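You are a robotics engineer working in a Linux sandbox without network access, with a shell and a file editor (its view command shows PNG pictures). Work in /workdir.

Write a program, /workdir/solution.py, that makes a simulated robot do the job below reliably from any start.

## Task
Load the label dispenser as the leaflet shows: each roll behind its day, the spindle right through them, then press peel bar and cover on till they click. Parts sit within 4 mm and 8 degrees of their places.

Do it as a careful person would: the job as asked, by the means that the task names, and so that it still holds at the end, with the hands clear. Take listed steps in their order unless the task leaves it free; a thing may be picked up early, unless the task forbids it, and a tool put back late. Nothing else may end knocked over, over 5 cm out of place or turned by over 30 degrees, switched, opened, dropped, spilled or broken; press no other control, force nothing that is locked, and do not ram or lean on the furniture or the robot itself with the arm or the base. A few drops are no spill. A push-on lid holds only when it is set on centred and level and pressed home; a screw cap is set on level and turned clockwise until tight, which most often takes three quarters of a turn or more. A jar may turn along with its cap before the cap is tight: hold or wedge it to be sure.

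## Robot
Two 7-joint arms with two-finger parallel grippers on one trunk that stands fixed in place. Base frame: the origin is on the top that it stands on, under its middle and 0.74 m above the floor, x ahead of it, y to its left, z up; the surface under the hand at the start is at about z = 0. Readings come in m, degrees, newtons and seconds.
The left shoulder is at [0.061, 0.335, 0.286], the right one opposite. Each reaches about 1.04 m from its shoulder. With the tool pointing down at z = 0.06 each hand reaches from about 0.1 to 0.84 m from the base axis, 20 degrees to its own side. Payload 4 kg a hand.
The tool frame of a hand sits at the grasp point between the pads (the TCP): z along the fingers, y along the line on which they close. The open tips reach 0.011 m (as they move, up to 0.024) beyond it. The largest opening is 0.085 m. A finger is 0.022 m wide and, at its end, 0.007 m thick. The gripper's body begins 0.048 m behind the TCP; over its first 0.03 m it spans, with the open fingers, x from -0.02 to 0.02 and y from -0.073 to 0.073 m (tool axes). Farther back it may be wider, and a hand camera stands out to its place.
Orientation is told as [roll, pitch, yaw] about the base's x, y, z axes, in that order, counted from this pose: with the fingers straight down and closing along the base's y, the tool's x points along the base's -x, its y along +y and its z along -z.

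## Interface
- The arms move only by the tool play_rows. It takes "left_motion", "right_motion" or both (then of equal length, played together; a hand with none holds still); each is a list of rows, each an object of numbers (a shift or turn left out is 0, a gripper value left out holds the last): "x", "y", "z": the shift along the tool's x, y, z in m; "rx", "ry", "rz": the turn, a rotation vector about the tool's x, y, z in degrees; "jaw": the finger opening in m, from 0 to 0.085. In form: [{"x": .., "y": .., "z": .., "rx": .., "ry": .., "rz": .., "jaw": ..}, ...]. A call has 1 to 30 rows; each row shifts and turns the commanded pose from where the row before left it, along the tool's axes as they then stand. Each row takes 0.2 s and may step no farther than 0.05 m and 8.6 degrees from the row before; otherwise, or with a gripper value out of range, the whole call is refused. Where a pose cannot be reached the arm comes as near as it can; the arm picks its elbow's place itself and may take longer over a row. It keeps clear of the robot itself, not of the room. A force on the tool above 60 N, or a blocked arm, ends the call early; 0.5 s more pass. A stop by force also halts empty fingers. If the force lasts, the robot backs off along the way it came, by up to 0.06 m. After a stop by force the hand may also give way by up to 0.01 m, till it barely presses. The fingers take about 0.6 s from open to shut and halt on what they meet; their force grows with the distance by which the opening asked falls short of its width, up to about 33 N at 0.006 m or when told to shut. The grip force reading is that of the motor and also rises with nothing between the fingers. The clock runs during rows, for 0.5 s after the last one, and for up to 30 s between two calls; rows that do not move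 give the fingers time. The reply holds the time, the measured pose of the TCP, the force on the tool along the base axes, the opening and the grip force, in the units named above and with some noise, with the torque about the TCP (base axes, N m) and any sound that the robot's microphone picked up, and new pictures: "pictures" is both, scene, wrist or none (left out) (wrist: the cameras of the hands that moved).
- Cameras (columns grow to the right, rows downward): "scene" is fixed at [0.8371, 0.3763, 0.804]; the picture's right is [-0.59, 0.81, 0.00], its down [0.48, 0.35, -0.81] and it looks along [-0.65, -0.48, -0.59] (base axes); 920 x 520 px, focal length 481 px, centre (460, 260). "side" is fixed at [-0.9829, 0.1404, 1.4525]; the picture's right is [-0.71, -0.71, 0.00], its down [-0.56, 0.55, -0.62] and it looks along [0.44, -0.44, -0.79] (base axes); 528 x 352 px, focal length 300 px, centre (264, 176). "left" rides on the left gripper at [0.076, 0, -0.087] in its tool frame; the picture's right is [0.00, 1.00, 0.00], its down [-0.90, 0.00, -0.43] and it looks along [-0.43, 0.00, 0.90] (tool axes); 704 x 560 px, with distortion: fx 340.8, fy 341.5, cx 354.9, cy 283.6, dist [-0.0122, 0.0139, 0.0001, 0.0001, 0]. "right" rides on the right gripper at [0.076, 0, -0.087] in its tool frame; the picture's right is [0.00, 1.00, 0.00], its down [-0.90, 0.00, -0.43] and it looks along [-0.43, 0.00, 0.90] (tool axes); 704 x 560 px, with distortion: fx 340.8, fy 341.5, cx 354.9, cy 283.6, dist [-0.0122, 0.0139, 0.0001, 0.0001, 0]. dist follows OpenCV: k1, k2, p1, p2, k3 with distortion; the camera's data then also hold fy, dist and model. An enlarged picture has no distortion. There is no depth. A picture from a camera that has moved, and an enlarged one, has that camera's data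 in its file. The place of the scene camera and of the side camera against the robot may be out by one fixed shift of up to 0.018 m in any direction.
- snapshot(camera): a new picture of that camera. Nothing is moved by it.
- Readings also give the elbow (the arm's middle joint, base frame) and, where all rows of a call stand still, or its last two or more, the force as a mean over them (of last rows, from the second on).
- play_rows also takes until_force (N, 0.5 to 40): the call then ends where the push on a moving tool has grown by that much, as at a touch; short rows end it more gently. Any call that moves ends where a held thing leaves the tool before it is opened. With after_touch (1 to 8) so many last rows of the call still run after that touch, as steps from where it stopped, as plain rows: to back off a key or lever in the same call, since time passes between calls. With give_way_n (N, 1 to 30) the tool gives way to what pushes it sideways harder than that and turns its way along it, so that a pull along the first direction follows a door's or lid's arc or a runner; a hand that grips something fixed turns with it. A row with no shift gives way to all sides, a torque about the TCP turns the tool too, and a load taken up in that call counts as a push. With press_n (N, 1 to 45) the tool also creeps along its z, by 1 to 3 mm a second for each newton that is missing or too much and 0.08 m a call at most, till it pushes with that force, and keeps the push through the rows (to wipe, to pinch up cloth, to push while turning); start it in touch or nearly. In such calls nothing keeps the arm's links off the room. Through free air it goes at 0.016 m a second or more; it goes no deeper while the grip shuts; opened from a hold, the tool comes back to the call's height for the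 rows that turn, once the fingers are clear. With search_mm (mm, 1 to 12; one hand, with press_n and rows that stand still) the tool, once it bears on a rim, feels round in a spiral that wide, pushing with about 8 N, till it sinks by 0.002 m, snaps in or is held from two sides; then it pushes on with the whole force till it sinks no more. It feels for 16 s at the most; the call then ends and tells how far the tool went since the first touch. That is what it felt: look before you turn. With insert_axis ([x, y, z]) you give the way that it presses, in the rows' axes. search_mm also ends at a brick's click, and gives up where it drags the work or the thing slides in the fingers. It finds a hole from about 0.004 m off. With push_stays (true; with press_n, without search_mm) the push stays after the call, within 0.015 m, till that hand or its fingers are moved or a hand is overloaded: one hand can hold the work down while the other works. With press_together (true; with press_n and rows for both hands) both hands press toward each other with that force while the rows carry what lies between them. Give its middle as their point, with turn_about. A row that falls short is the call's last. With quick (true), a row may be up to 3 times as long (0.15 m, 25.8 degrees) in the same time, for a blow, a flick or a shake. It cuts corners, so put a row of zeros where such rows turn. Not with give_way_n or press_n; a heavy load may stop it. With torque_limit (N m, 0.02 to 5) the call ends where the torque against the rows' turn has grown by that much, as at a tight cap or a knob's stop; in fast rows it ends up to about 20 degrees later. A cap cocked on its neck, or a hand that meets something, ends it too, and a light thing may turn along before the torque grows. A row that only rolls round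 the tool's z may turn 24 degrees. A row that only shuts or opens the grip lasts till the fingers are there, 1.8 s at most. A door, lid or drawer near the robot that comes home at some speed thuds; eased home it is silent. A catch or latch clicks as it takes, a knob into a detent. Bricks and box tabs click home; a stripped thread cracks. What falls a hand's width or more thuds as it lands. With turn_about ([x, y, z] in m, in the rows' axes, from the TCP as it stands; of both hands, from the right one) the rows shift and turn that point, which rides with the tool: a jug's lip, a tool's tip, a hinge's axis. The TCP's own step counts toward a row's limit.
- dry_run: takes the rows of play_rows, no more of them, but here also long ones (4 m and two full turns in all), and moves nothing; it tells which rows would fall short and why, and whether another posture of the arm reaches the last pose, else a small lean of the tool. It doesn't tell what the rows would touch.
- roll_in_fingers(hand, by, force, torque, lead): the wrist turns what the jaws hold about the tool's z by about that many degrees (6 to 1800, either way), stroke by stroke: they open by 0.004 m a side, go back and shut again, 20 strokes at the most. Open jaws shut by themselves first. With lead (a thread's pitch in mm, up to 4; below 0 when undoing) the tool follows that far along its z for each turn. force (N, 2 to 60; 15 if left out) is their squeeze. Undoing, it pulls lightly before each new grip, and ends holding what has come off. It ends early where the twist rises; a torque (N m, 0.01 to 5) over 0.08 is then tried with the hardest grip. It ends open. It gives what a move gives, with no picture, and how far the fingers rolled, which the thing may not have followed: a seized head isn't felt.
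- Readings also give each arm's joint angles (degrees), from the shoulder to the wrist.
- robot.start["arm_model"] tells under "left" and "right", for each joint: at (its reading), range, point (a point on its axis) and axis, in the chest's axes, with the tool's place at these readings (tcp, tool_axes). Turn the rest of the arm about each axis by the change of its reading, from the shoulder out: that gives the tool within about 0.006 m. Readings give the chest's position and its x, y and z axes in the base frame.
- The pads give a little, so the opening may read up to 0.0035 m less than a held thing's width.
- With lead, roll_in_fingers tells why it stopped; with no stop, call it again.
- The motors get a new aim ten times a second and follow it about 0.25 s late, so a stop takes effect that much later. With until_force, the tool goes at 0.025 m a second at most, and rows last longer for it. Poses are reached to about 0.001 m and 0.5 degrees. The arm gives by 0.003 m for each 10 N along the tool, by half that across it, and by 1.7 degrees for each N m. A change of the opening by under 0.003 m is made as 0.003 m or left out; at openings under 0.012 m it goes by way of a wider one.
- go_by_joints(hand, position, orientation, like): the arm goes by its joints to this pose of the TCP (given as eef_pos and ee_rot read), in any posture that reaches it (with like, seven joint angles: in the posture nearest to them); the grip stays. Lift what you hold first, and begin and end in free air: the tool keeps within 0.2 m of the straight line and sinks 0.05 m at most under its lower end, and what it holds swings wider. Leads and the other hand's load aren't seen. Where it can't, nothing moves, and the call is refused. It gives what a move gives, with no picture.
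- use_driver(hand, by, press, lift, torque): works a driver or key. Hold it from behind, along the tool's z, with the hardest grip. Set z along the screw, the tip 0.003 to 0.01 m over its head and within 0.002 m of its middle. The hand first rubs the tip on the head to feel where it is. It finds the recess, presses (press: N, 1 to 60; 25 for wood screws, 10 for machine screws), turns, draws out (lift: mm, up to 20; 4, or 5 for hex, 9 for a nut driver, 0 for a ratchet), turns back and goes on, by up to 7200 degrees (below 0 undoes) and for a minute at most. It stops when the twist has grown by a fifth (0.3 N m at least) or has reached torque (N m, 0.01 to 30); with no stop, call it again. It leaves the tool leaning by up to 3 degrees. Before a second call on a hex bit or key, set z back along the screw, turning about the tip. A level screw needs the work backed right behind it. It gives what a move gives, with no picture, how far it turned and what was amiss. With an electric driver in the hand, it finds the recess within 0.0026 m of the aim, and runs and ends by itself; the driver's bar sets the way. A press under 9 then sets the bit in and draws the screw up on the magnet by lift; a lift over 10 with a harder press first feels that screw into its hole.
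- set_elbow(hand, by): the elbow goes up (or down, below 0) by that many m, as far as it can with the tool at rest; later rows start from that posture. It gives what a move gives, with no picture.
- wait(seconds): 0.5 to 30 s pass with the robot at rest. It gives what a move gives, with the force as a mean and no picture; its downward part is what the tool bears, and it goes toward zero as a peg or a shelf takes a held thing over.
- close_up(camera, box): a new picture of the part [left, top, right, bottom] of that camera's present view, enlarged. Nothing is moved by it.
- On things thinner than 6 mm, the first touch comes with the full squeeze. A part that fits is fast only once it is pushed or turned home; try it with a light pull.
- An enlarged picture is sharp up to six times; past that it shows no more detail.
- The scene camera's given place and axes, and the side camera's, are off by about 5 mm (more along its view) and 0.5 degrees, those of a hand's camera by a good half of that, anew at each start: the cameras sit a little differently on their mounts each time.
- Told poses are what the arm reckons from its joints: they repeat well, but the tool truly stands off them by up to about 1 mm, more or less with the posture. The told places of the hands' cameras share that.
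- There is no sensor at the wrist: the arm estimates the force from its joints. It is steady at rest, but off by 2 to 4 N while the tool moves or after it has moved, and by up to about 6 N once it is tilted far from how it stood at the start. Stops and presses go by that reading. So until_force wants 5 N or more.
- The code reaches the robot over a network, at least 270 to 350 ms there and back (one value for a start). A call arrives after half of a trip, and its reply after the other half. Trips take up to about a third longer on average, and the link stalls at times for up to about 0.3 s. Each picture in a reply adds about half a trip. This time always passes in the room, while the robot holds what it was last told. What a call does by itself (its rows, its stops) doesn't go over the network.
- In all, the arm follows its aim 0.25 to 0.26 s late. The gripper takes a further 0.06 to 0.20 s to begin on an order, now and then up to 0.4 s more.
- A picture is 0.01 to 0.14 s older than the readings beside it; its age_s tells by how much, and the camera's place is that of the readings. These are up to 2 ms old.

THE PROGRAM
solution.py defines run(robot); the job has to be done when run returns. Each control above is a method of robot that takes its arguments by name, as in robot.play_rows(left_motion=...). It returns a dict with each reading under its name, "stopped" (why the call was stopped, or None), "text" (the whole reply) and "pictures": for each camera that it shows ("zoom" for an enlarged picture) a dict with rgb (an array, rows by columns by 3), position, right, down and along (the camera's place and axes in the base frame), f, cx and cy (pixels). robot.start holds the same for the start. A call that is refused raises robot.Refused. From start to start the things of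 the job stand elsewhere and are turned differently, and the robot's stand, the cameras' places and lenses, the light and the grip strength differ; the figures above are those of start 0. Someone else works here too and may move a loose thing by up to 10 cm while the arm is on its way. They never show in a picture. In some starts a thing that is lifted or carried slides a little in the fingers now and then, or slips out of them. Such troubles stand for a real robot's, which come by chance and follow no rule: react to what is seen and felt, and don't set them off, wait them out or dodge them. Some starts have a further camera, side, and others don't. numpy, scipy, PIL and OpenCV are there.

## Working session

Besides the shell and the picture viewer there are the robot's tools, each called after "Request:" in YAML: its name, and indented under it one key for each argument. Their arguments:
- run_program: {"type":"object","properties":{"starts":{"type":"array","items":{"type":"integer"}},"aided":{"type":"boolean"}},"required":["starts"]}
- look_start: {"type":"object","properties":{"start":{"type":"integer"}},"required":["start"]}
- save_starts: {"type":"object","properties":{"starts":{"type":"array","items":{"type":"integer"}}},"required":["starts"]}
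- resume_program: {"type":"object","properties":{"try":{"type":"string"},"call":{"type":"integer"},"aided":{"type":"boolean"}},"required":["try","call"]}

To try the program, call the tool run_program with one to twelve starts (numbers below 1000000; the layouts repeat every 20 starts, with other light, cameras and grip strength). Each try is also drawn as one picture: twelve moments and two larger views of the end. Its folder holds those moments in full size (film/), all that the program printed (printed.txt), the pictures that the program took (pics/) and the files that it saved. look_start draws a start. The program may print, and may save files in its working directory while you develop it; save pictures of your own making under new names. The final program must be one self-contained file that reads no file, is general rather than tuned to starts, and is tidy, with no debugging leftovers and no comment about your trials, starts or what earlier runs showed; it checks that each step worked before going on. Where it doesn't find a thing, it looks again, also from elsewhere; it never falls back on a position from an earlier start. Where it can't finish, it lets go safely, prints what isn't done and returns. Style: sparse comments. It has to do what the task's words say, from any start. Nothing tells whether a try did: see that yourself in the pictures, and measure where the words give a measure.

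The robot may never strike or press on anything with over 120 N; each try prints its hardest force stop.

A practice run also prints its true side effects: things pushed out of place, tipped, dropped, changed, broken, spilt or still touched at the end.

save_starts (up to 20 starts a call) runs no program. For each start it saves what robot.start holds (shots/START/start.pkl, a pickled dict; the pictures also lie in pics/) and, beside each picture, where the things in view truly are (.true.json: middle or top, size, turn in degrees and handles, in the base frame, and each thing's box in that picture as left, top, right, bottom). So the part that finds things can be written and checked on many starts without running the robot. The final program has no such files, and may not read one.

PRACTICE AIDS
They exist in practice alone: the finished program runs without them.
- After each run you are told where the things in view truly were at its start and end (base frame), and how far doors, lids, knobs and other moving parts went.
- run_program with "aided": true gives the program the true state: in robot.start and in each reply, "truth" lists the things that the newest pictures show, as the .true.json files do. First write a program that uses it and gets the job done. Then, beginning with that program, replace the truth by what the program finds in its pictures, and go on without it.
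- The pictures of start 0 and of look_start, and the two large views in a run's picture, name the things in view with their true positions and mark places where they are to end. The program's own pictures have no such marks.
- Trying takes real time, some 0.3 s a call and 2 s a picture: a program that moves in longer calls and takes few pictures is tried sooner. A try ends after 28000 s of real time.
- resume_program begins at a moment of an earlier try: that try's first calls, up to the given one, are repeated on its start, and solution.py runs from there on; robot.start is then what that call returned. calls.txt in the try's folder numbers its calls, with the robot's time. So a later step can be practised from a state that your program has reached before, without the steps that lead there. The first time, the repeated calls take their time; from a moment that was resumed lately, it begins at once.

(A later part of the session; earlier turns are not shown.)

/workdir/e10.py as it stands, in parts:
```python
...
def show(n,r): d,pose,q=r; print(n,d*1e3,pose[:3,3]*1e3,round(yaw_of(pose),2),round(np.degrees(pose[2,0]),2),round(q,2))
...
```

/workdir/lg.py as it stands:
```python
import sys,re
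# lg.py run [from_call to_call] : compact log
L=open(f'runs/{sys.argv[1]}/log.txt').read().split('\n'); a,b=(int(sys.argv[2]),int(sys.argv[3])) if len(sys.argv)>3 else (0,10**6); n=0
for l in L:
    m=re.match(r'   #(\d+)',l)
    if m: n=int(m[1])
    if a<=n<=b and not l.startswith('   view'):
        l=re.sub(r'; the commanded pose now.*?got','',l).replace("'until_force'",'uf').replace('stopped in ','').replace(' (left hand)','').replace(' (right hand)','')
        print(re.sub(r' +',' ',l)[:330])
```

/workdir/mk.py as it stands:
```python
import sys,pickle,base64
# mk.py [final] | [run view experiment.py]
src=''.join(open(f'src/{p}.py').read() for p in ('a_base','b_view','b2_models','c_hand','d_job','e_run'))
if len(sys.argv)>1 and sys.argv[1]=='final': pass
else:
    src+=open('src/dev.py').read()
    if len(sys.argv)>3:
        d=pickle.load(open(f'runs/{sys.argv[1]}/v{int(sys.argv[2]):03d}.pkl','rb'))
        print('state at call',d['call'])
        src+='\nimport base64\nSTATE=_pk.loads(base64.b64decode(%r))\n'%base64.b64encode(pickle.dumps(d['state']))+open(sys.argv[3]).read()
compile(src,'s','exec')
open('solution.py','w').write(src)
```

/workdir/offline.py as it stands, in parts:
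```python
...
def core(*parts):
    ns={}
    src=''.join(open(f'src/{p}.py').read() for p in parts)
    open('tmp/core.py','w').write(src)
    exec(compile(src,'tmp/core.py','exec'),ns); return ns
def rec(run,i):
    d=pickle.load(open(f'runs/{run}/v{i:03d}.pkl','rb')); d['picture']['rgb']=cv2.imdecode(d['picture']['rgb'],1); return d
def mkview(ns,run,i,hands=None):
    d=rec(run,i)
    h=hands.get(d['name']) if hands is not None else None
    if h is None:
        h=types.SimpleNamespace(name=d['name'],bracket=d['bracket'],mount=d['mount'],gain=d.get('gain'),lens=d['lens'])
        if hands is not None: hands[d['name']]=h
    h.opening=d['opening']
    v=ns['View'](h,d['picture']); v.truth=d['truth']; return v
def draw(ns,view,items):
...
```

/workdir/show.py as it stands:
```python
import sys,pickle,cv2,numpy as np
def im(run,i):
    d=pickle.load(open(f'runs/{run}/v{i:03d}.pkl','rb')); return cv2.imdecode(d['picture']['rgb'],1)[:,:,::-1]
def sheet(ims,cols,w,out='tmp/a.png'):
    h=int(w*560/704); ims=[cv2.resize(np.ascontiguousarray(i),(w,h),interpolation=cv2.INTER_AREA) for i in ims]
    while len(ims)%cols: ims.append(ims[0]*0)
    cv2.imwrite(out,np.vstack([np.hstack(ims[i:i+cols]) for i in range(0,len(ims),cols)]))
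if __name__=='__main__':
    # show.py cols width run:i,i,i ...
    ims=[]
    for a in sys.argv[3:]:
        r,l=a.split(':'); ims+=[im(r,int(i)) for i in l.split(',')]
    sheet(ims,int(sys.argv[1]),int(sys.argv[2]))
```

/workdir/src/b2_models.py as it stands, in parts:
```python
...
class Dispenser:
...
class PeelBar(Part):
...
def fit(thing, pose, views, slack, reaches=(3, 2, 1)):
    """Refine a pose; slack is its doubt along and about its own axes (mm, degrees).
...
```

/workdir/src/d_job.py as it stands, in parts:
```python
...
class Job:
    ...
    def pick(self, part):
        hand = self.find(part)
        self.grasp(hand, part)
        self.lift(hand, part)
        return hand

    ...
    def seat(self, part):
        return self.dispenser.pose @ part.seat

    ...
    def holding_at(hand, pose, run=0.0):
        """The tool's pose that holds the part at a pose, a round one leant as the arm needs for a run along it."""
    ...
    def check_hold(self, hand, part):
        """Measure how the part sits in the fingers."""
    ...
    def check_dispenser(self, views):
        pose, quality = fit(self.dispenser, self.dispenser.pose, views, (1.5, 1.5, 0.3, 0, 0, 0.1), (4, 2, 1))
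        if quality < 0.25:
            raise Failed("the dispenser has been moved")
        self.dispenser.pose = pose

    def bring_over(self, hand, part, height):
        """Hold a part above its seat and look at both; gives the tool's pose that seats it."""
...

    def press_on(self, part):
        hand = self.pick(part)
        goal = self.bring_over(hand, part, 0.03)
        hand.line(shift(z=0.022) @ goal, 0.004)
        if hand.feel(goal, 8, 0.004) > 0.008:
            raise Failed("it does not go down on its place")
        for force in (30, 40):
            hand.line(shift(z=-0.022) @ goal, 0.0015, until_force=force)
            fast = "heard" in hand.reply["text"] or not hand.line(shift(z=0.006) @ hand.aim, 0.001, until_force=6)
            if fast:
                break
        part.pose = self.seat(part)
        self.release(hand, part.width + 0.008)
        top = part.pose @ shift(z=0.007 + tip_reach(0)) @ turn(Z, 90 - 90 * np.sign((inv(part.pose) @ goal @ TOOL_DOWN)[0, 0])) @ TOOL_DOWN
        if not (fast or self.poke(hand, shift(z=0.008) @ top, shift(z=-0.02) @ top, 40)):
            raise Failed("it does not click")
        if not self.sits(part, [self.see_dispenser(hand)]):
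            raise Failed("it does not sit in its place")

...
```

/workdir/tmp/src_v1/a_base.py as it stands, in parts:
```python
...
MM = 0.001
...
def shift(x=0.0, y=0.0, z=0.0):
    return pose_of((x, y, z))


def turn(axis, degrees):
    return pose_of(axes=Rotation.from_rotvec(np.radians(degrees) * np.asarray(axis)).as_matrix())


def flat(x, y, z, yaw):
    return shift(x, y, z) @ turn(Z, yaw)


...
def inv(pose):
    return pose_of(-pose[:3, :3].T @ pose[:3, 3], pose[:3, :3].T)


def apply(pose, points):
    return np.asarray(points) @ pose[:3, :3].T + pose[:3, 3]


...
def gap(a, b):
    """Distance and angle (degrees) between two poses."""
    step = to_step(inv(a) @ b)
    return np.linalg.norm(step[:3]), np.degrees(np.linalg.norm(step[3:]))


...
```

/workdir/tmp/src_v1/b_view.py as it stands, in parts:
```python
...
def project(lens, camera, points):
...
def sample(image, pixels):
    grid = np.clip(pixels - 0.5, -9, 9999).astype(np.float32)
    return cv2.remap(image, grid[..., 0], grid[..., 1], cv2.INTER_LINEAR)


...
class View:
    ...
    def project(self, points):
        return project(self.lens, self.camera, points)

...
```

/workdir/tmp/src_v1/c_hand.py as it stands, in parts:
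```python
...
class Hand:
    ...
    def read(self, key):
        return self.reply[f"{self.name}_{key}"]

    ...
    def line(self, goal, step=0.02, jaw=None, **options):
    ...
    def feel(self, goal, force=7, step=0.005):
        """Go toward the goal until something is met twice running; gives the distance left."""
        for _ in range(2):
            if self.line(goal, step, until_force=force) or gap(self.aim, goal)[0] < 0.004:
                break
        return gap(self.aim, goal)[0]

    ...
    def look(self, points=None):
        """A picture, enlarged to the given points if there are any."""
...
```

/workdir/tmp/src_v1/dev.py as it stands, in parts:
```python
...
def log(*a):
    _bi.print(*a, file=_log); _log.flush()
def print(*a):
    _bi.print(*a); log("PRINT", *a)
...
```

```bash
cd /workdir && python3 lg.py 018_start3 | grep -n -i "spindle in inspect" | head -1; python3 lg.py 018_start3 225 336 | cut -c1-200 | sed -E 's/ j-?[0-9]+( -?[0-9]+){6}//'; tail -1 runs/018_start3/log.txt
```

```text
240:fit spindle in inspect v[61]: [ 304.4 -401.6 16.2] yaw 89.41 tilt 0.43 q=0.96 moved [-1.2 1.9 -1.7 0. -0.3 -0.2]
 #225 t=422 r [ 307.3 -402.2 36. ] [0.6, 2.2, -90.6] F[-1.0, -0.4, -0.2] w19.6 
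 #226 t=424 r [ 308.7 -402.9 47.4] [0.7, 1.9, -90.7] F[1.2, 0.2, -2.3] w19.6 
 #227 t=426 r [ 307.4 -403.2 95.9] [0.7, 1.9, -90.7] F[1.0, 0.3, -0.8] w19.6 
 #228 t=428 r [ 286.8 -357.4 95.4] [-2.8, 0.5, -90.4] F[1.2, -0.4, -1.4] w19.6 
 #229 t=430 r [ 287.6 -357. 50.4] [-2.8, 0.5, -90.4] {uf: 7} F[1.0, -0.9, -1.9] w19.6 
 #230 t=436 l [ 374.8 -112.6 159.2] [40.0, 26.6, 111.0] F[1.5, 0.0, -2.7] w85.2 
 #232 t=439 l [ 287.3 -113.2 187.2] [-0.1, 33.3, 90.5] F[0.0, -0.7, -1.0] w85.2 
fit spindle in line_up v[65, 66]: [ 287.7 -353.7 34.8] yaw 90.21 tilt -1.83 q=0.86 moved [ 0.3 -0.8 0.9 0. 2.1 0.1]
fit dispenser in check_dispenser v[65, 66]: [257.6 28.1 7.6] yaw -90.07 tilt 0.00 q=0.80 moved [-0.1 -1.5 -0.3 0. 0. -0.1]
 #234 t=441 r [ 286. -357.7 49.5] [-4.9, 2.5, -90.9] F[1.7, -0.2, -2.6] w19.6 
 #235 t=446 l [448.2 451.8 284.1] [0.1, 0.0, 90.2] F[-1.1, -0.4, -0.8] w85.2 
 #236 t=447 r [ 286. -358. 49.] [-4.9, 2.5, -90.9] F[1.7, -0.9, -1.9] w19.6 
 #237 t=450 r [ 286.1 -318.4 49.3] [-5.0, 2.5, -90.7] {uf: 7} F[0.1, -0.7, -0.3] w19.6 
 #238 t=451 r [ 286.2 -318.4 49.4] [-5.0, 2.5, -90.7] F[0.3, -0.3, -0.8] w19.6 
 #239 t=453 r [ 286.7 -278.2 49.8] [-5.0, 2.4, -90.6] {uf: 7} F[-0.6, -0.2, -1.1] w19.6 
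 #240 t=454 r [ 286.5 -278. 49.4] [-5.0, 2.5, -90.7] F[-0.4, 0.5, -0.7] w19.6 
 #241 t=457 r [ 286.9 -238.3 49.7] [-5.0, 2.5, -90.6] {uf: 7} F[-1.7, -0.7, -0.5] w19.6 
 #242 t=458 r [ 286.7 -238.4 49.7] [-5.0, 2.5, -90.7] F[-1.5, 0.2, -1.0] w19.6 
 #243 t=460 r [ 287.3 -197.9 49.3] [-5.1, 2.5, -90.4] {uf: 7} F[-1.8, -1.9, 0.0] w19.6 
 #244 t=461 r [ 287.1 -197.6 49.8] [-5.0, 2.4, -90.6] F[-1.3, 0.0, -1.2] w19.6 
 #245 t=463 r [ 287. -158. 50.2] [-5.1, 2.4, -90.7] {uf: 7} F[-2.2, -1.5, -0.6] w19.6 
 #246 t=464 r [ 286.8 -157.9 50.6] [-5.0, 2.3, -90.8] F[-1.0, 0.0, -1.9] w19.6 
 #247 t=467 r [ 286.6 -118.7 50.9] [-5.0, 2.3, -91.0] {uf: 7} F[1.2, 0.3, -2.8] w19.6 
 #248 t=468 r [ 286.5 -118.9 50.9] [-5.0, 2.4, -91.0] F[1.2, 0.2, -2.7] w19.6 
 #249 t=470 r [ 286.7 -105.8 50.8] [-5.0, 2.3, -90.9] {uf: 7} F[-1.1, -0.8, -3.2] w19.2 row 4: TOUCH
 #250 t=471 r [ 284.7 -105.9 50.9] [-5.1, 2.4, -91.2] F[4.6, -1.9, -3.1] w19.2 
 #251 t=472 r [ 284.1 -105.2 50.9] [-5.4, 2.4, -91.0] {uf: 7} F[1.4, -0.8, -2.8] w19.2 row 2: TOUCH
fit dispenser in check_dispenser v[67]: [257.9 28.7 7.9] yaw -90.22 tilt 0.00 q=0.82 moved [-0.6 0.3 0.3 0. 0. -0.1]
 #253 t=474 r [ 282.5 -105.5 52.3] [-5.5, 2.4, -91.0] F[0.4, -0.4, -0.2] w28.4 
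 #254 t=475 r [ 282.2 -105.8 63.8] [-5.4, 2.4, -91.0] F[0.8, -0.1, 0.2] w28.4 
 #255 t=477 r [ 282.6 -105.7 126.9] [-5.4, 2.4, -91.0] F[1.8, 0.1, -0.9] w28.4 
 #256 t=479 r [ 284.8 -136.7 146.2] [-0.2, 25.0, -89.9] F[0.2, 1.4, -0.4] w85.2 
fit dispenser in check_dispenser v[68]: [257.8 27.9 7.6] yaw -90.44 tilt 0.00 q=0.76 moved [ 0.8 -0.2 -0.3 0. 0. -0.2]
fit spindle in knob_gap v[68]: [ 282.5 -101.3 34.8] yaw 89.53 tilt -0.01 q=0.79 moved [-1. 0.6 -0.1 0. 0. -0. ]
 #258 t=482 r [ 421.1 -315.7 169. ] [-30.4, 22.2, -103.0] F[1.0, -0.7, -0.1] w85.2 
fit peel bar in inspect v[69]: [ 342.6 -281.5 21.2] yaw -89.68 tilt 1.27 q=0.98 moved [-0.2 1.1 2.1 0. 0.4 0.6]
 #260 t=485 r [ 342.5 -314.1 191.8] [0.1, 25.5, -89.9] F[0.5, 0.2, 0.3] w85.2 
fit peel bar in inspect v[69, 70]: [ 342.2 -282.5 20.6] yaw -90.36 tilt -0.00 q=0.96 moved [ 0.9 -0.4 -0.6 -0. 1.3 -0.7]
 #262 t=488 r [ 341.2 -252.4 117.3] [0.2, 0.0, -90.0] F[0.4, 0.2, 0.2] w24.0 
 #263 t=490 r [ 341. -252.6 82.5] [0.2, 0.1, -90.1] {uf: 7} F[1.0, 0.1, -0.3] w24.0 
fit peel bar in grasp v[71]: [ 342.5 -281.8 21.8] yaw -90.36 tilt 0.01 q=1.00 moved [-0.7 0.3 1.3 0. -0. -0. ]
 #265 t=493 r [ 341.6 -252.6 43.3] [0.1, 0.0, -90.1] {uf: 7} F[0.3, 1.0, 1.0] w24.0 
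fit peel bar in grasp v[72]: [ 342.4 -281.6 21.9] yaw -90.37 tilt 0.01 q=1.00 moved [-0.2 -0.1 0.1 -0. -0. -0. ]
 #267 t=495 r [ 341.8 -252.4 43.7] [0.1, 0.0, -90.1] F[0.3, 0.9, 1.4] w12.0 
 #268 t=496 r [ 341.1 -252.6 56.2] [0.2, 0.1, -90.1] F[0.0, 0.4, 0.4] w12.0 
 #269 t=498 r [ 341.3 -252.5 100. ] [0.2, 0.1, -90.1] F[0.5, -0.2, -0.6] w12.0 
 #270 t=502 r [226.1 55.9 99. ] [0.1, 0.0, -90.1] F[0.9, -0.3, -0.8] w12.0 
 #271 t=504 r [226.9 55.6 75.1] [0.1, 0.0, -90.1] {uf: 7} F[0.5, -0.3, 0.7] w12.0 
fit peel bar in check_hold v[73]: [226.5 26.8 54.2] yaw -90.15 tilt 0.30 q=0.90 moved [-0.4 0. 0.1 0. -0.4 0.2]
fit dispenser in check_dispenser v[73]: [257.7 28.2 7.9] yaw -90.57 tilt 0.00 q=0.71 moved [-0.3 -0. 0.2 0. 0. -0.1]
 #273 t=505 r [226.5 55.9 68.1] [0.1, 0.5, -90.6] F[1.0, 0.2, -0.1] w12.0 
 #274 t=507 r [227.7 56.4 47.2] [0.2, -0.2, -90.9] {uf: 8} F[1.4, 1.0, 2.9] w12.0 
 #275 t=510 r [227.7 56.6 46.7] [0.2, 0.6, -90.9] {uf: 30} F[2.4, -0.8, 0.8] w12.0 row 10: TOUCH
 #276 t=512 r [227.2 55.3 51.7] [0.2, 0.2, -91.1] {uf: 6} F[4.0, -0.6, -2.4] w12.0 
 #277 t=516 r [227.8 57. 46.7] [0.5, 0.6, -90.6] {uf: 40} F[3.2, 0.2, 0.4] w12.0 row 18: TOUCH
 #278 t=518 r [227.8 55.6 51.6] [0.5, -0.1, -90.7] {uf: 6} F[4.9, -0.4, -0.3] w12.0 
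 #279 t=520 r [226.6 56.3 52.6] [0.0, 0.4, -90.2] F[0.6, 1.0, -0.1] w20.0 
 #280 t=521 r [227. 56.5 64.4] [0.0, 0.4, -90.2] F[0.4, 0.0, -1.0] w20.0 
 #281 t=522 r [227. 56.6 127.4] [0.0, 0.4, -90.2] F[0.6, 0.2, 0.2] w20.0 
 #282 t=524 r [227.8 28.1 124.9] [-0.5, -0.1, -90.2] F[1.5, 0.4, 0.5] w0.0 
 #283 t=527 r [227.7 27.2 61.5] [-0.5, -0.2, -90.2] {uf: 7} F[1.3, -0.5, -0.2] w0.0 
 #284 t=531 r [228.1 28. 58.6] [-0.6, -0.7, -90.2] {uf: 40} F[0.6, 0.2, 2.9] w0.0 row 15: TOUCH
 #285 t=532 r [227.6 28.9 61.7] [0.2, 0.3, -90.2] F[0.7, 0.6, -0.2] w0.0 
 #286 t=534 r [227.4 27.9 129.8] [0.2, 0.3, -90.2] F[0.6, -0.5, -0.3] w0.0 
PRINT peel bar: it does not click
 #287 t=535 r [227.5 27.7 139.9] [0.2, 0.3, -90.2] F[0.7, -0.4, -1.4] w0.0 
 #288 t=537 r [238.7 9. 169.8] [0.4, 20.7, -90.0] F[1.3, 0.6, -0.4] w85.2 
fit dispenser in see_dispenser v[74]: [258. 27.3 8. ] yaw -90.82 tilt 0.00 q=0.71 moved [ 0.9 0.3 -0. 0. 0. -0.2]
 #290 t=540 r [308.1 -5.7 171.9] [-30.2, 22.9, -102.4] F[0.5, 0.4, -0.3] w85.2 
fit peel bar in inspect v[75]: [227.9 24.8 27. ] yaw -92.14 tilt 0.86 q=0.92 moved [ 3.7 -0.3 4.2 -0. -0.9 -1.6]
 #292 t=542 r [239.2 14.1 198.9] [-3.8, 18.1, -91.3] F[1.2, 0.7, -0.5] w85.2 
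fit peel bar in inspect v[75, 76]: [227. 25.5 25.4] yaw -91.40 tilt 2.21 q=0.92 moved [-0.7 -1. -1.6 0. -1.3 0.7]
 #294 t=545 r [226.7 58.4 120.4] [0.4, -2.0, -91.3] F[1.0, 0.0, -0.2] w24.4 
 #295 t=547 r [227.1 57.4 85.3] [0.3, -1.9, -91.3] {uf: 7} F[1.3, 1.4, 0.0] w24.4 
fit peel bar in grasp v[77]: [227. 26.4 26.8] yaw -91.41 tilt 2.19 q=0.94 moved [-0.8 0.1 1.4 -0. 0. -0. ]
 #297 t=550 r [227.1 57.3 46.8] [0.3, -1.9, -91.3] {uf: 7} F[0.7, 0.8, 0.3] w24.4 
fit peel bar in grasp v[78]: [227.1 26.2 27. ] yaw -91.40 tilt 2.19 q=0.95 moved [ 0.2 0.1 0.2 -0. 0. 0. ]
 #299 t=552 r [227.4 57.5 47.2] [0.4, -1.9, -91.3] F[1.2, 1.1, 0.2] w12.0 
 #300 t=553 r [227.2 57.6 58.5] [0.4, -1.8, -91.3] F[1.0, 0.7, 0.1] w12.0 
 #301 t=555 r [226.9 57.5 101.7] [0.4, -1.8, -91.3] F[0.8, 0.6, -1.3] w12.0 
 #302 t=556 r [228.3 58.4 102.1] [0.7, 0.8, -90.7] F[1.1, 1.0, -0.5] w12.0 
 #303 t=558 r [228.2 59. 74.5] [0.7, 0.7, -90.7] {uf: 7} F[1.0, -0.6, -0.6] w12.0 
fit peel bar in check_hold v[79]: [228.1 28.2 53.2] yaw -90.79 tilt -0.15 q=0.96 moved [-0.2 0. -0.1 0. -0.3 -0. ]
fit dispenser in check_dispenser v[79]: [257.4 28. 8.2] yaw -90.82 tilt 0.00 q=0.72 moved [-0.6 -0.6 0.2 0. 0. -0. ]
 #305 t=560 r [227.9 58.6 66.3] [0.7, 0.7, -90.7] F[1.1, -0.4, 0.5] w12.0 
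 #306 t=562 r [228.3 58.9 45. ] [0.6, 0.6, -90.7] {uf: 8} F[0.9, -0.3, 1.4] w12.0 
 #307 t=565 r [228.8 58.6 43.4] [0.6, 1.1, -90.7] {uf: 30} F[0.4, -0.3, 0.9] w12.0 heard: snap | row 10: TOUCH
 #308 t=566 r [227.6 58.7 43.4] [0.6, 1.1, -90.7] F[0.6, 0.2, -0.3] w20.0 
 #309 t=568 r [227.8 59.3 55.7] [0.6, 1.2, -90.7] F[1.1, 0.6, -0.4] w20.0 
 #310 t=569 r [227.8 59.2 119. ] [0.7, 1.2, -90.7] F[0.4, 0.2, -0.7] w20.0 
 #311 t=571 r [238.5 10.8 169.9] [0.1, 20.1, -89.7] F[-0.3, 0.1, -0.6] w84.8 
fit dispenser in see_dispenser v[80]: [257.8 27.6 8. ] yaw -90.87 tilt 0.00 q=0.65 moved [ 0.4 0.4 -0. 0. 0. -0. ]
fit peel bar in sits v[80]: [228.1 27.3 22.3] yaw -90.87 tilt -0.96 q=0.92 moved [ 0.7 -0.2 -0.7 0. 1. -0. ]
 #313 t=575 r [ 411.5 -233.8 174.5] [-0.2, -2.5, -89.8] F[-0.2, 0.7, 0.8] w84.8 
fit cover in inspect v[81]: [ 409.5 -281.3 35.8] yaw -90.41 tilt 0.17 q=1.00 moved [-4.3 -0.8 9.3 0. -0.2 0.4]
 #315 t=578 r [ 411. -312.6 188.9] [-0.2, 25.3, -89.8] F[0.3, 0.7, 0.0] w84.8 
fit cover in inspect v[81, 82]: [ 409.4 -282.3 34.2] yaw -90.54 tilt 1.23 q=1.00 moved [ 1. -0.1 -1.6 0. -1.1 -0.1]
 #317 t=581 r [ 409.3 -278.1 129.1] [-0.2, -1.4, -90.5] F[1.1, 0.3, 0.1] w31.6 
 #318 t=583 r [ 409.1 -279.7 94.8] [-0.2, -1.4, -90.5] {uf: 7} F[1.3, -0.1, -0.1] w31.6 
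fit cover in grasp v[83]: [ 409.5 -281.8 34.8] yaw -90.43 tilt 1.24 q=1.00 moved [-0.5 0.1 0.7 0. -0. 0.1]
 #320 t=586 r [ 408.9 -280.4 55.1] [-0.3, -1.4, -90.5] {uf: 7} F[1.2, -0.3, 0.6] w31.6 
fit cover in grasp v[84]: [ 409.4 -281.7 35.1] yaw -90.40 tilt 1.24 q=0.95 moved [-0.1 -0.2 0.3 0. -0. 0. ]
 #322 t=587 r [ 409.8 -280.4 55.3] [-0.2, -1.4, -90.5] F[1.4, -0.4, 0.2] w16.0 
 #323 t=589 r [ 409.7 -280.2 67.6] [-0.2, -1.4, -90.5] F[1.9, 0.3, -1.7] w16.0 
 #324 t=590 r [ 410.2 -280.3 120.8] [-0.2, -1.4, -90.5] F[1.3, -0.2, -1.6] w16.0 
 #325 t=592 r [ 409. -279.3 125.2] [-0.2, -1.4, -90.5] F[1.4, -0.1, -0.9] w16.0 
 #326 t=596 r [283.2 29.6 124.6] [-0.4, -0.3, -90.7] F[0.4, -1.2, -1.8] w16.0 
fit cover in check_hold v[85]: [283.3 28.4 104.5] yaw -91.06 tilt 1.49 q=0.87 moved [-0.4 0.1 -0.4 -0. -1.4 -0.4]
fit dispenser in check_dispenser v[85]: [257.7 28.1 7.8] yaw -90.76 tilt 0.00 q=0.75 moved [-0.5 -0.2 -0.2 0. 0. 0.1]
 #328 t=597 r [283. 28.6 117.1] [-0.4, 1.1, -90.2] F[1.0, -0.4, -0.2] w16.0 
 #329 t=599 r [284.2 28.7 97.4] [-0.3, 0.2, -90.5] {uf: 8} F[1.9, -1.1, 3.6] w16.0 
 #330 t=602 r [284.7 28.3 94.6] [-0.2, 0.9, -90.4] {uf: 30} F[3.4, -0.3, 1.1] w16.0 heard: snap | row 12: TOUCH
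 #331 t=604 r [282.9 29. 94.7] [-0.2, 0.9, -90.4] F[0.9, 0.4, 0.4] w23.2 
 #332 t=605 r [283.7 29.1 106.8] [-0.2, 1.0, -90.4] F[1.2, -0.6, -0.4] w23.2 
 #333 t=607 r [283.3 28.4 169.1] [-0.2, 0.9, -90.4] F[1.2, -0.1, -0.2] w23.2 
 #334 t=609 r [237.9 9.5 169.4] [-0.1, 20.3, -90.0] F[-0.7, 0.0, -0.7] w85.2 
fit dispenser in see_dispenser v[86]: [258.1 27.4 7.9] yaw -90.89 tilt 0.00 q=0.71 moved [ 0.6 0.5 -0.1 0. 0. -0.1]
fit cover in sits v[86]: [284.1 27.4 75.3] yaw -90.59 tilt 0.06 q=0.95 moved [-0.4 -0.3 -0.1 -0. -0.1 0.3]
 #336 t=614 r [ 449.6 -450.3 277.9] [-0.2, 0.2, -89.8] F[0.9, 0.7, -0.5] w85.2 
cpu 26 s

cpu 26 s
```

View /workdir/runs/018_start3/film.png

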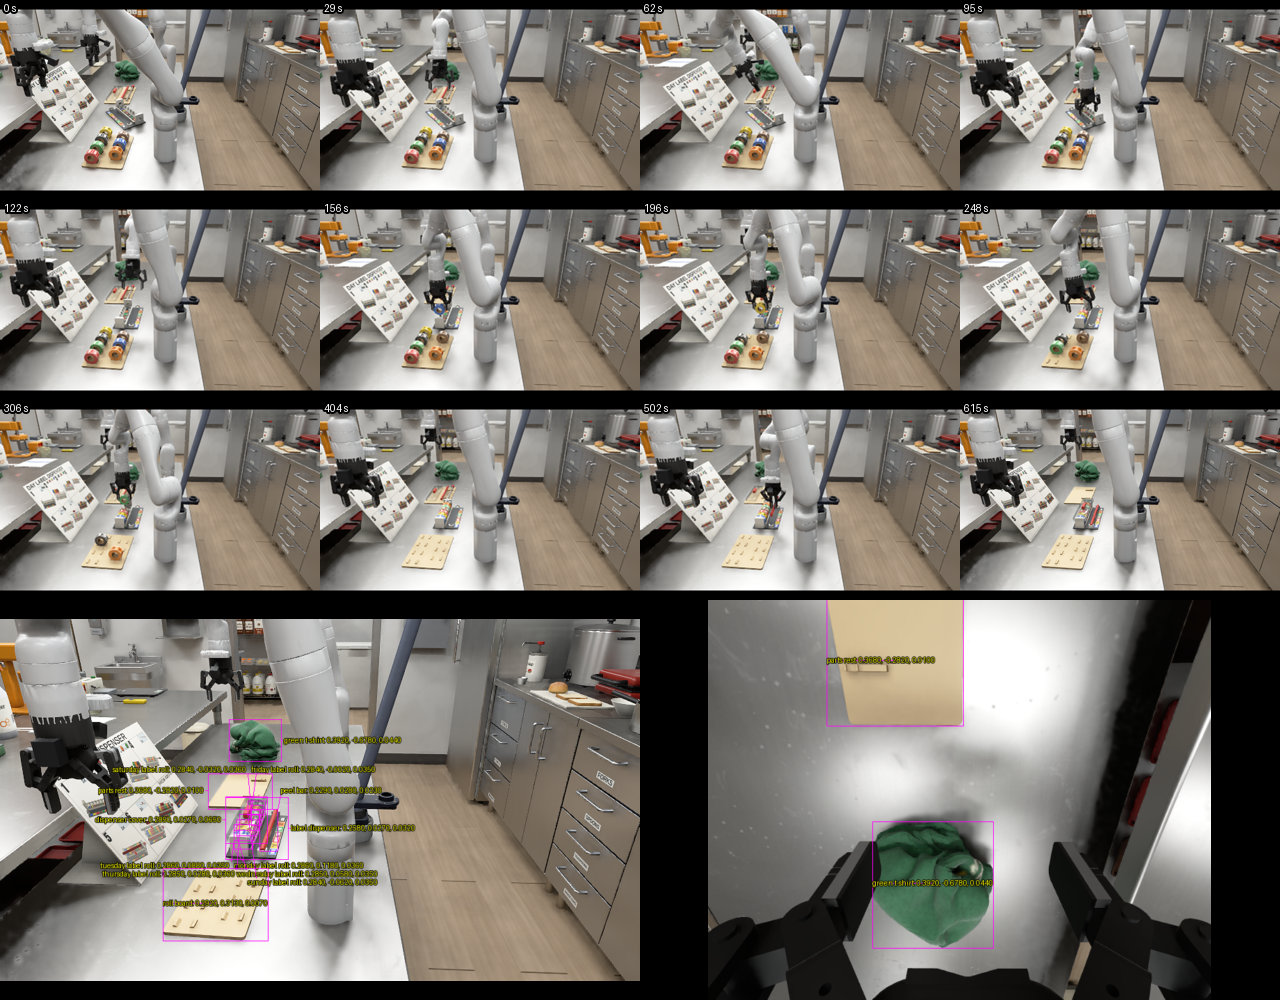

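```bash
cd /workdir && cat > e20.py <<'E'
from offline import *
import show,sys
ns=core('a_base','b_view','b2_models','c_hand','d_job'); g=types.SimpleNamespace(**ns)
ims=[]
for i,p in ((73,(226.5,26.8,54.2,-90.15)),(79,(228.1,28.2,53.2,-90.79)),(76,(227,25.5,25.4,-91.4)),(80,(228.1,27.3,22.3,-90.87))):
    v=mkview(ns,'018_start3',i); bar=g.PeelBar()
    pose=g.flat(p[0]/1e3,p[1]/1e3,p[2]/1e3,p[3]); pose,q=g.fit(bar,pose,[v],(1,1,1,0,1,1))
    print(i,np.round(pose[:3,3]*1e3,1),q,v.truth['peel bar']['centre'],v.truth['peel bar']['size'],v.truth['label dispenser']['centre'])
    ims.append(draw(ns,v,[(bar,pose)]))
show.sheet(ims,2,704)
E
python3 e20.py
```

```text
73 [226.5  26.8  54.1] 0.8979591836734694 [0.227, 0.026, 0.055] [0.224, 0.012, 0.014] [0.258, 0.027, 0.032]
79 [228.1  28.2  53.2] 0.9583333333333334 [0.229, 0.028, 0.054] [0.224, 0.012, 0.014] [0.258, 0.027, 0.032]
76 [227.   25.2  26.2] 0.9803921568627451 [0.228, 0.025, 0.028] [0.224, 0.012, 0.014] [0.258, 0.027, 0.032]
80 [228.1  27.4  22.2] 0.9117647058823529 [0.229, 0.028, 0.023] [0.224, 0.012, 0.014] [0.258, 0.027, 0.032]
```

View /workdir/tmp/a.png

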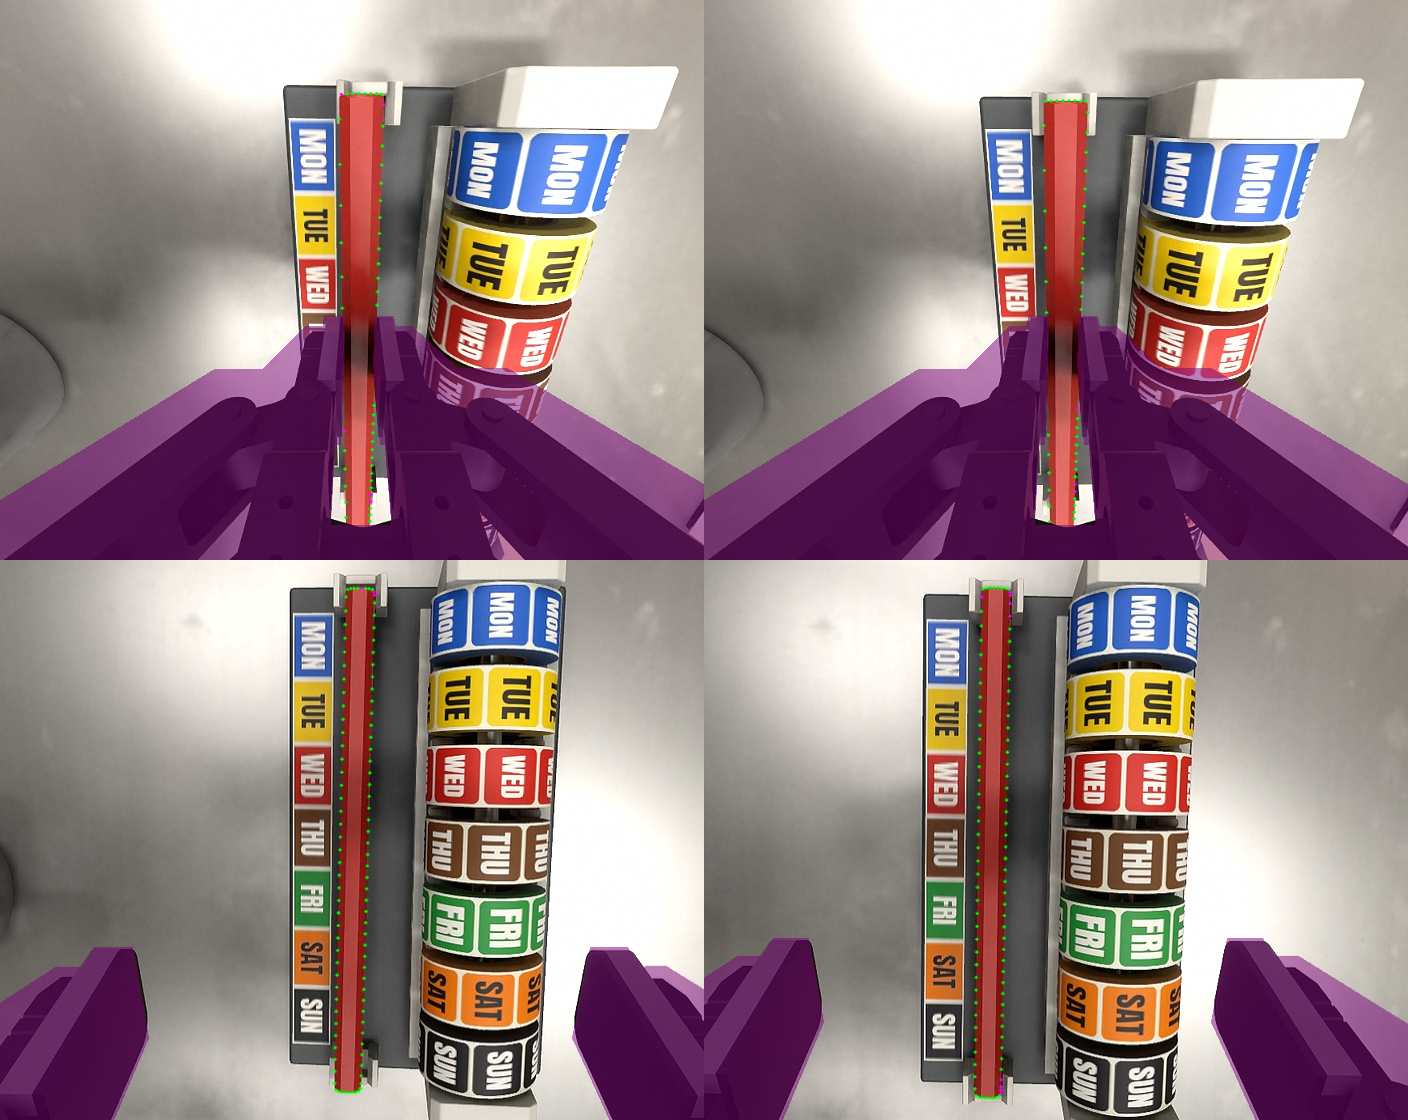

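```bash
cd /workdir && cat > e21.py <<'E'
from offline import *
import show,sys
ns=core('a_base','b_view','b2_models','c_hand','d_job'); g=types.SimpleNamespace(**ns)
def rect(v,pose,xs,ys,z,res=0.00008):
    X,Y=np.meshgrid(np.arange(*xs,res),np.arange(ys[1],ys[0],-res))
    P=np.stack([X,Y,0*X+z],-1)
    im=g.sample(v.image,v.project(g.apply(pose,P)))
    im=np.ascontiguousarray((np.clip(im,0,1)**0.9*255).astype(np.uint8)[:,:,::-1])
    for x in np.arange(-0.13,0.131,0.002):
        c=int((x-xs[0])/res)
        if 0<=c<im.shape[1]:
            big=abs(round(x*1e3))==112
            cv2.line(im,(c,0),(c,im.shape[0] if big else 12),(255,0,0) if big else (0,0,0),1)
    return im
rows=[]
for run,i in (('018_start3',73),('018_start3',74),('018_start3',80),('018_start3',68),('018_start3',67),('018_start4',74)):
    v=mkview(ns,run,i); st=rec(run,i)['state']['things']['dispenser']['pose']
    d=g.Dispenser(); d.empty=False
    pose,q=g.fit(d,st,[v],(2,2,.3,0,0,.3))
    print(i,q,np.round(g.apply(g.inv(pose),v.eye)*1e3))
    rows.append(np.hstack([rect(v,pose,xs,(-0.045,-0.015),0.0166) for xs in ((-0.128,-0.096),(0.096,0.128))]))
cv2.imwrite('tmp/a.png',np.vstack([np.hstack(rows[i:i+2]) for i in (0,2,4)]))
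E
python3 e21.py
```

```text
73 0.7301587301587301 [-104.  -34.  154.]
74 0.7063492063492064 [-22. -22. 269.]
80 0.6666666666666666 [-25. -22. 269.]
68 0.7884615384615384 [132.  27. 248.]
67 0.86 [ 60.  34. 132.]
74 0.9682539682539683 [-23. -20. 270.]
```

View /workdir/tmp/a.png

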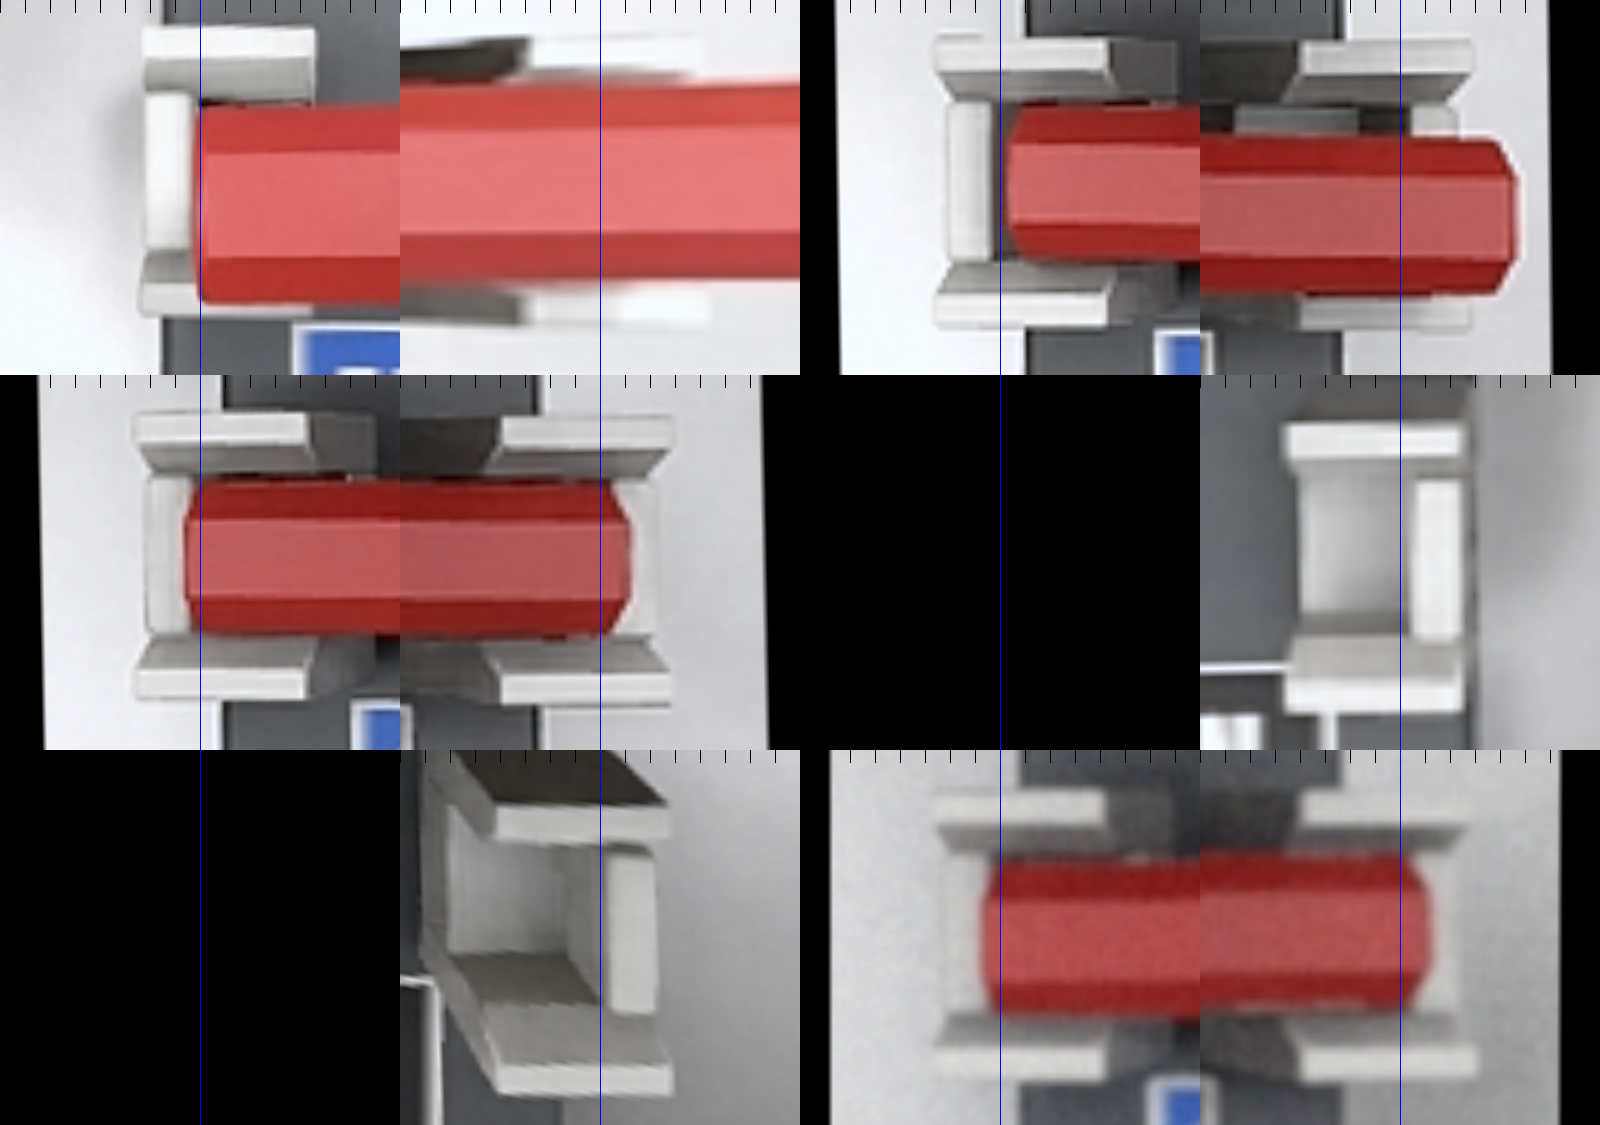

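```bash
cd /workdir && python3 show.py 2 704 018_start3:81,82,85,86
```

```text
(no output)
```

View /workdir/tmp/a.png

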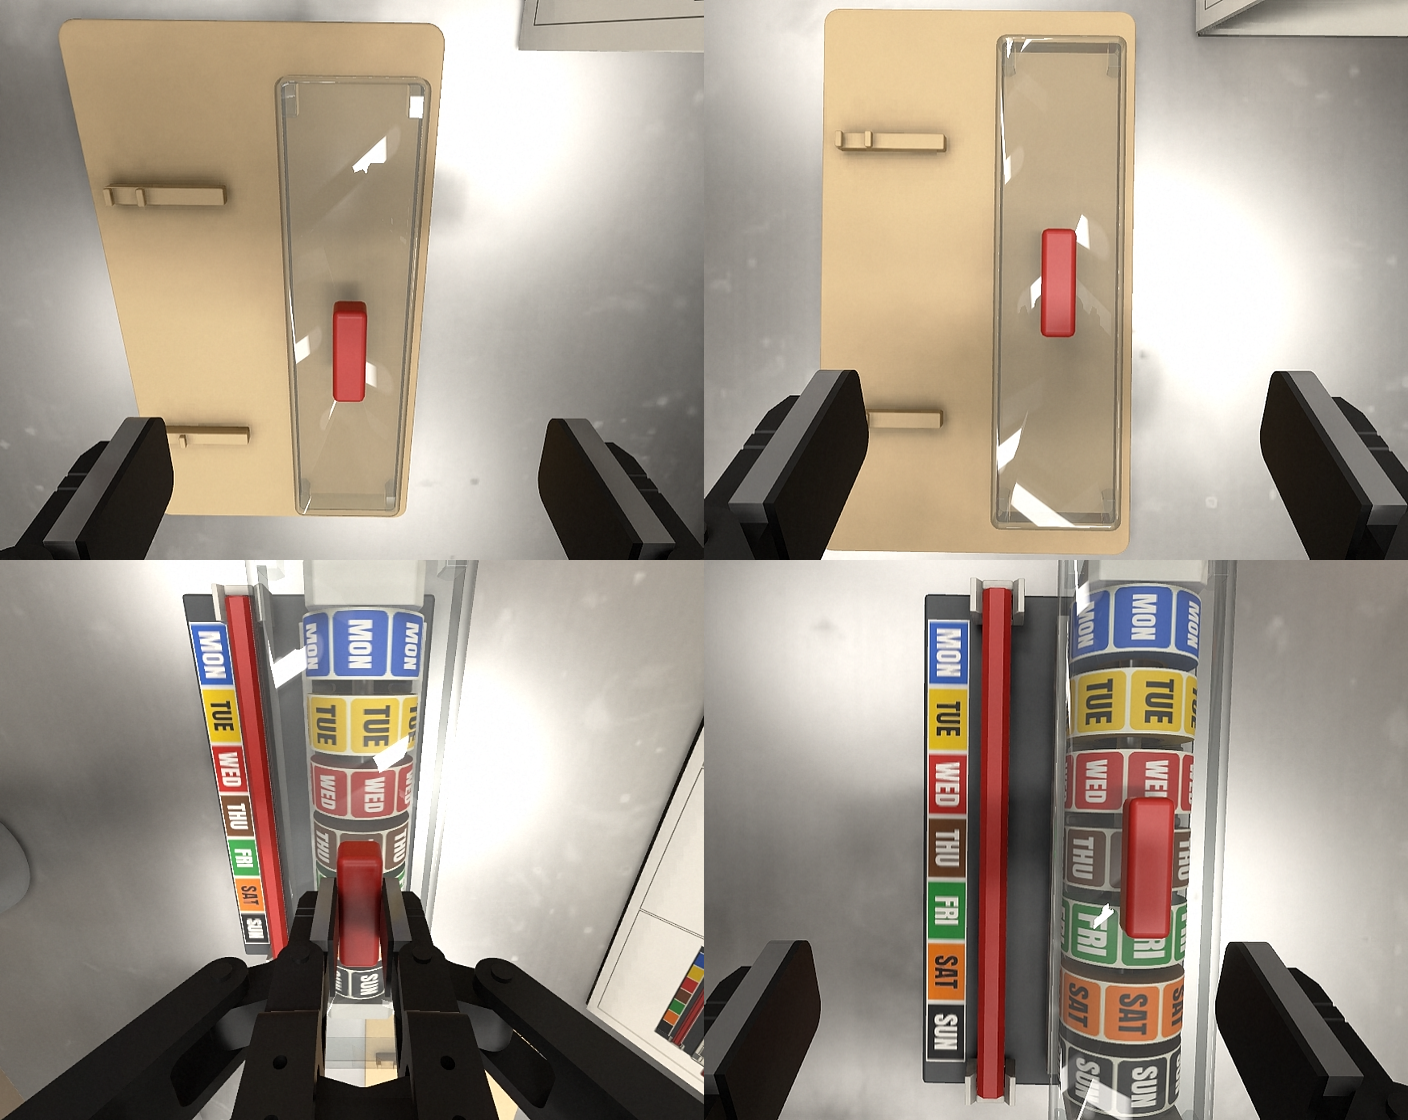

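```bash
cd /workdir && python3 - <<'E'
p='src/d_job.py'; s=open(p).read()
s=s.replace('''    def press_on(self, part):
        hand = self.pick(part)
        goal = self.bring_over(hand, part, 0.03)
        hand.line(shift(z=0.022) @ goal, 0.004)
''','''    def hook_in(self, hand, goal):
        """Dip the peel bar's Monday end into its clip and slide it to the stop, so that the other end clears its own."""
        end = self.seat(self.bar) @ shift(-0.112)
        dipped, along = end @ shift(z=0.004) @ turn(Y, -3) @ inv(end) @ goal, end[:3, 0]
        hand.line(shift(*(0.003 * along + 0.016 * Z)) @ dipped, 0.004)
        hand.feel(shift(*(0.003 * along)) @ dipped, 7, 0.004)
        hand.line(shift(*(-0.0022 * along)) @ dipped, 0.0015)
        return shift(*(-0.0015 * along)) @ goal

    def press_on(self, part):
        hand = self.pick(part)
        goal = self.bring_over(hand, part, 0.03)
        if part is self.bar:
            goal = self.hook_in(hand, goal)
        else:
            hand.line(shift(z=0.022) @ goal, 0.004)
''')
open(p,'w').write(s)
E
cat > x.py <<'E'
def experiment(job, robot):
    L, R = job.hands
    part = job.cover
    R.aim = R.pose
    job.check_dispenser([job.check_hold(R, part)])
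    goal = job.holding_at(R, job.seat(part))
    log('truth', robot.truth.get('dispenser cover'))
    for d in ((0,0,0),(1.5,0,0),(-1.5,0,0),(2.5,0,0),(-2.5,0,0),(3.5,0,0),(-3.5,0,0),(0,3,0),(0,-3,0),(0,0,2),(0,0,-2)):
        s = job.seat(part)
        g = s @ flat(d[0]*MM, d[1]*MM, 0, d[2]) @ inv(s) @ goal
        R.line(shift(z=0.024) @ g, 0.004)
        R.line(shift(z=0.003) @ g, 0.003, until_force=8)
        v = R.look()
        log('OFFSET', d, 'left', np.round(gap(R.pose, g)[0]*1e3,1), R.force, robot.truth.get('dispenser cover'))
        R.line(shift(z=0.026) @ g, 0.004)
        job.check_dispenser([job.check_hold(R, part)])
        goal = job.holding_at(R, job.seat(part))
E
python3 mk.py 018_start3 85 x.py
```

```text
state at call 327
```

Request:
resume_program:
  try: "018_start3"
  call: 327
  aided: true

```text
start 3: the program ran to its end; ended at 668 s after 57 calls; force stops 0; side effects: dots cover is still touched; picture: runs/019_start3/film.png
truly, at the start (base frame, m): label dispenser middle [0.285, 0.023, 0.032], turned 128.0 degrees; monday label roll middle [0.248, 0.315, 0.034], turned -3.0 degrees; tuesday label roll middle [0.33, 0.227, 0.034], turned -3.0 degrees; wednesday label roll middle [0.339, 0.394, 0.034], turned -3.0 degrees; thursday label roll middle [0.246, 0.259, 0.034], turned -3.0 degrees; friday label roll middle [0.336, 0.339, 0.034], turned -3.0 degrees; saturday label roll middle [0.251, 0.371, 0.034], turned -3.0 degrees; sunday label roll middle [0.333, 0.283, 0.034], turned -3.0 degrees; roll spindle middle [0.308, -0.284, 0.021], turned 180.0 degrees; peel bar middle [0.342, -0.282, 0.023], turned -90.0 degrees; dispenser cover middle [0.409, -0.283, 0.025], turned -90.0 degrees; label dispenser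 leaflet middle [0.576, 0.057, 0.133], turned -90.0 degrees; parts rest middle [0.367, -0.283, 0.01], turned -90.0 degrees; roll board middle [0.291, 0.313, 0.007], turned -93.0 degrees
truly, at the end (base frame, m): label dispenser middle [0.258, 0.027, 0.032], turned -91.0 degrees; monday label roll middle [0.286, 0.117, 0.036], turned -1.0 degrees; tuesday label roll middle [0.286, 0.088, 0.035], turned 179.0 degrees; wednesday label roll middle [0.285, 0.058, 0.035], turned 179.0 degrees; thursday label roll middle [0.285, 0.028, 0.036], turned -1.0 degrees; friday label roll middle [0.284, -0.002, 0.035], turned 171.0 degrees; saturday label roll middle [0.284, -0.032, 0.036], turned -1.0 degrees; sunday label roll middle [0.284, -0.062, 0.035], turned 180.0 degrees; roll spindle middle [0.285, 0.013, 0.034], turned 179.0 degrees; peel bar middle [0.229, 0.028, 0.023], turned -91.0 degrees; dispenser cover middle [0.286, 0.026, 0.09], turned -92.0 degrees; label dispenser leaflet middle [0.576, 0.057, 0.133], turned -90.0 degrees; roll board middle [0.292, 0.313, 0.007], turned -93.0 degrees; parts rest middle [0.368, -0.282, 0.01], turned -90.0 degrees
```

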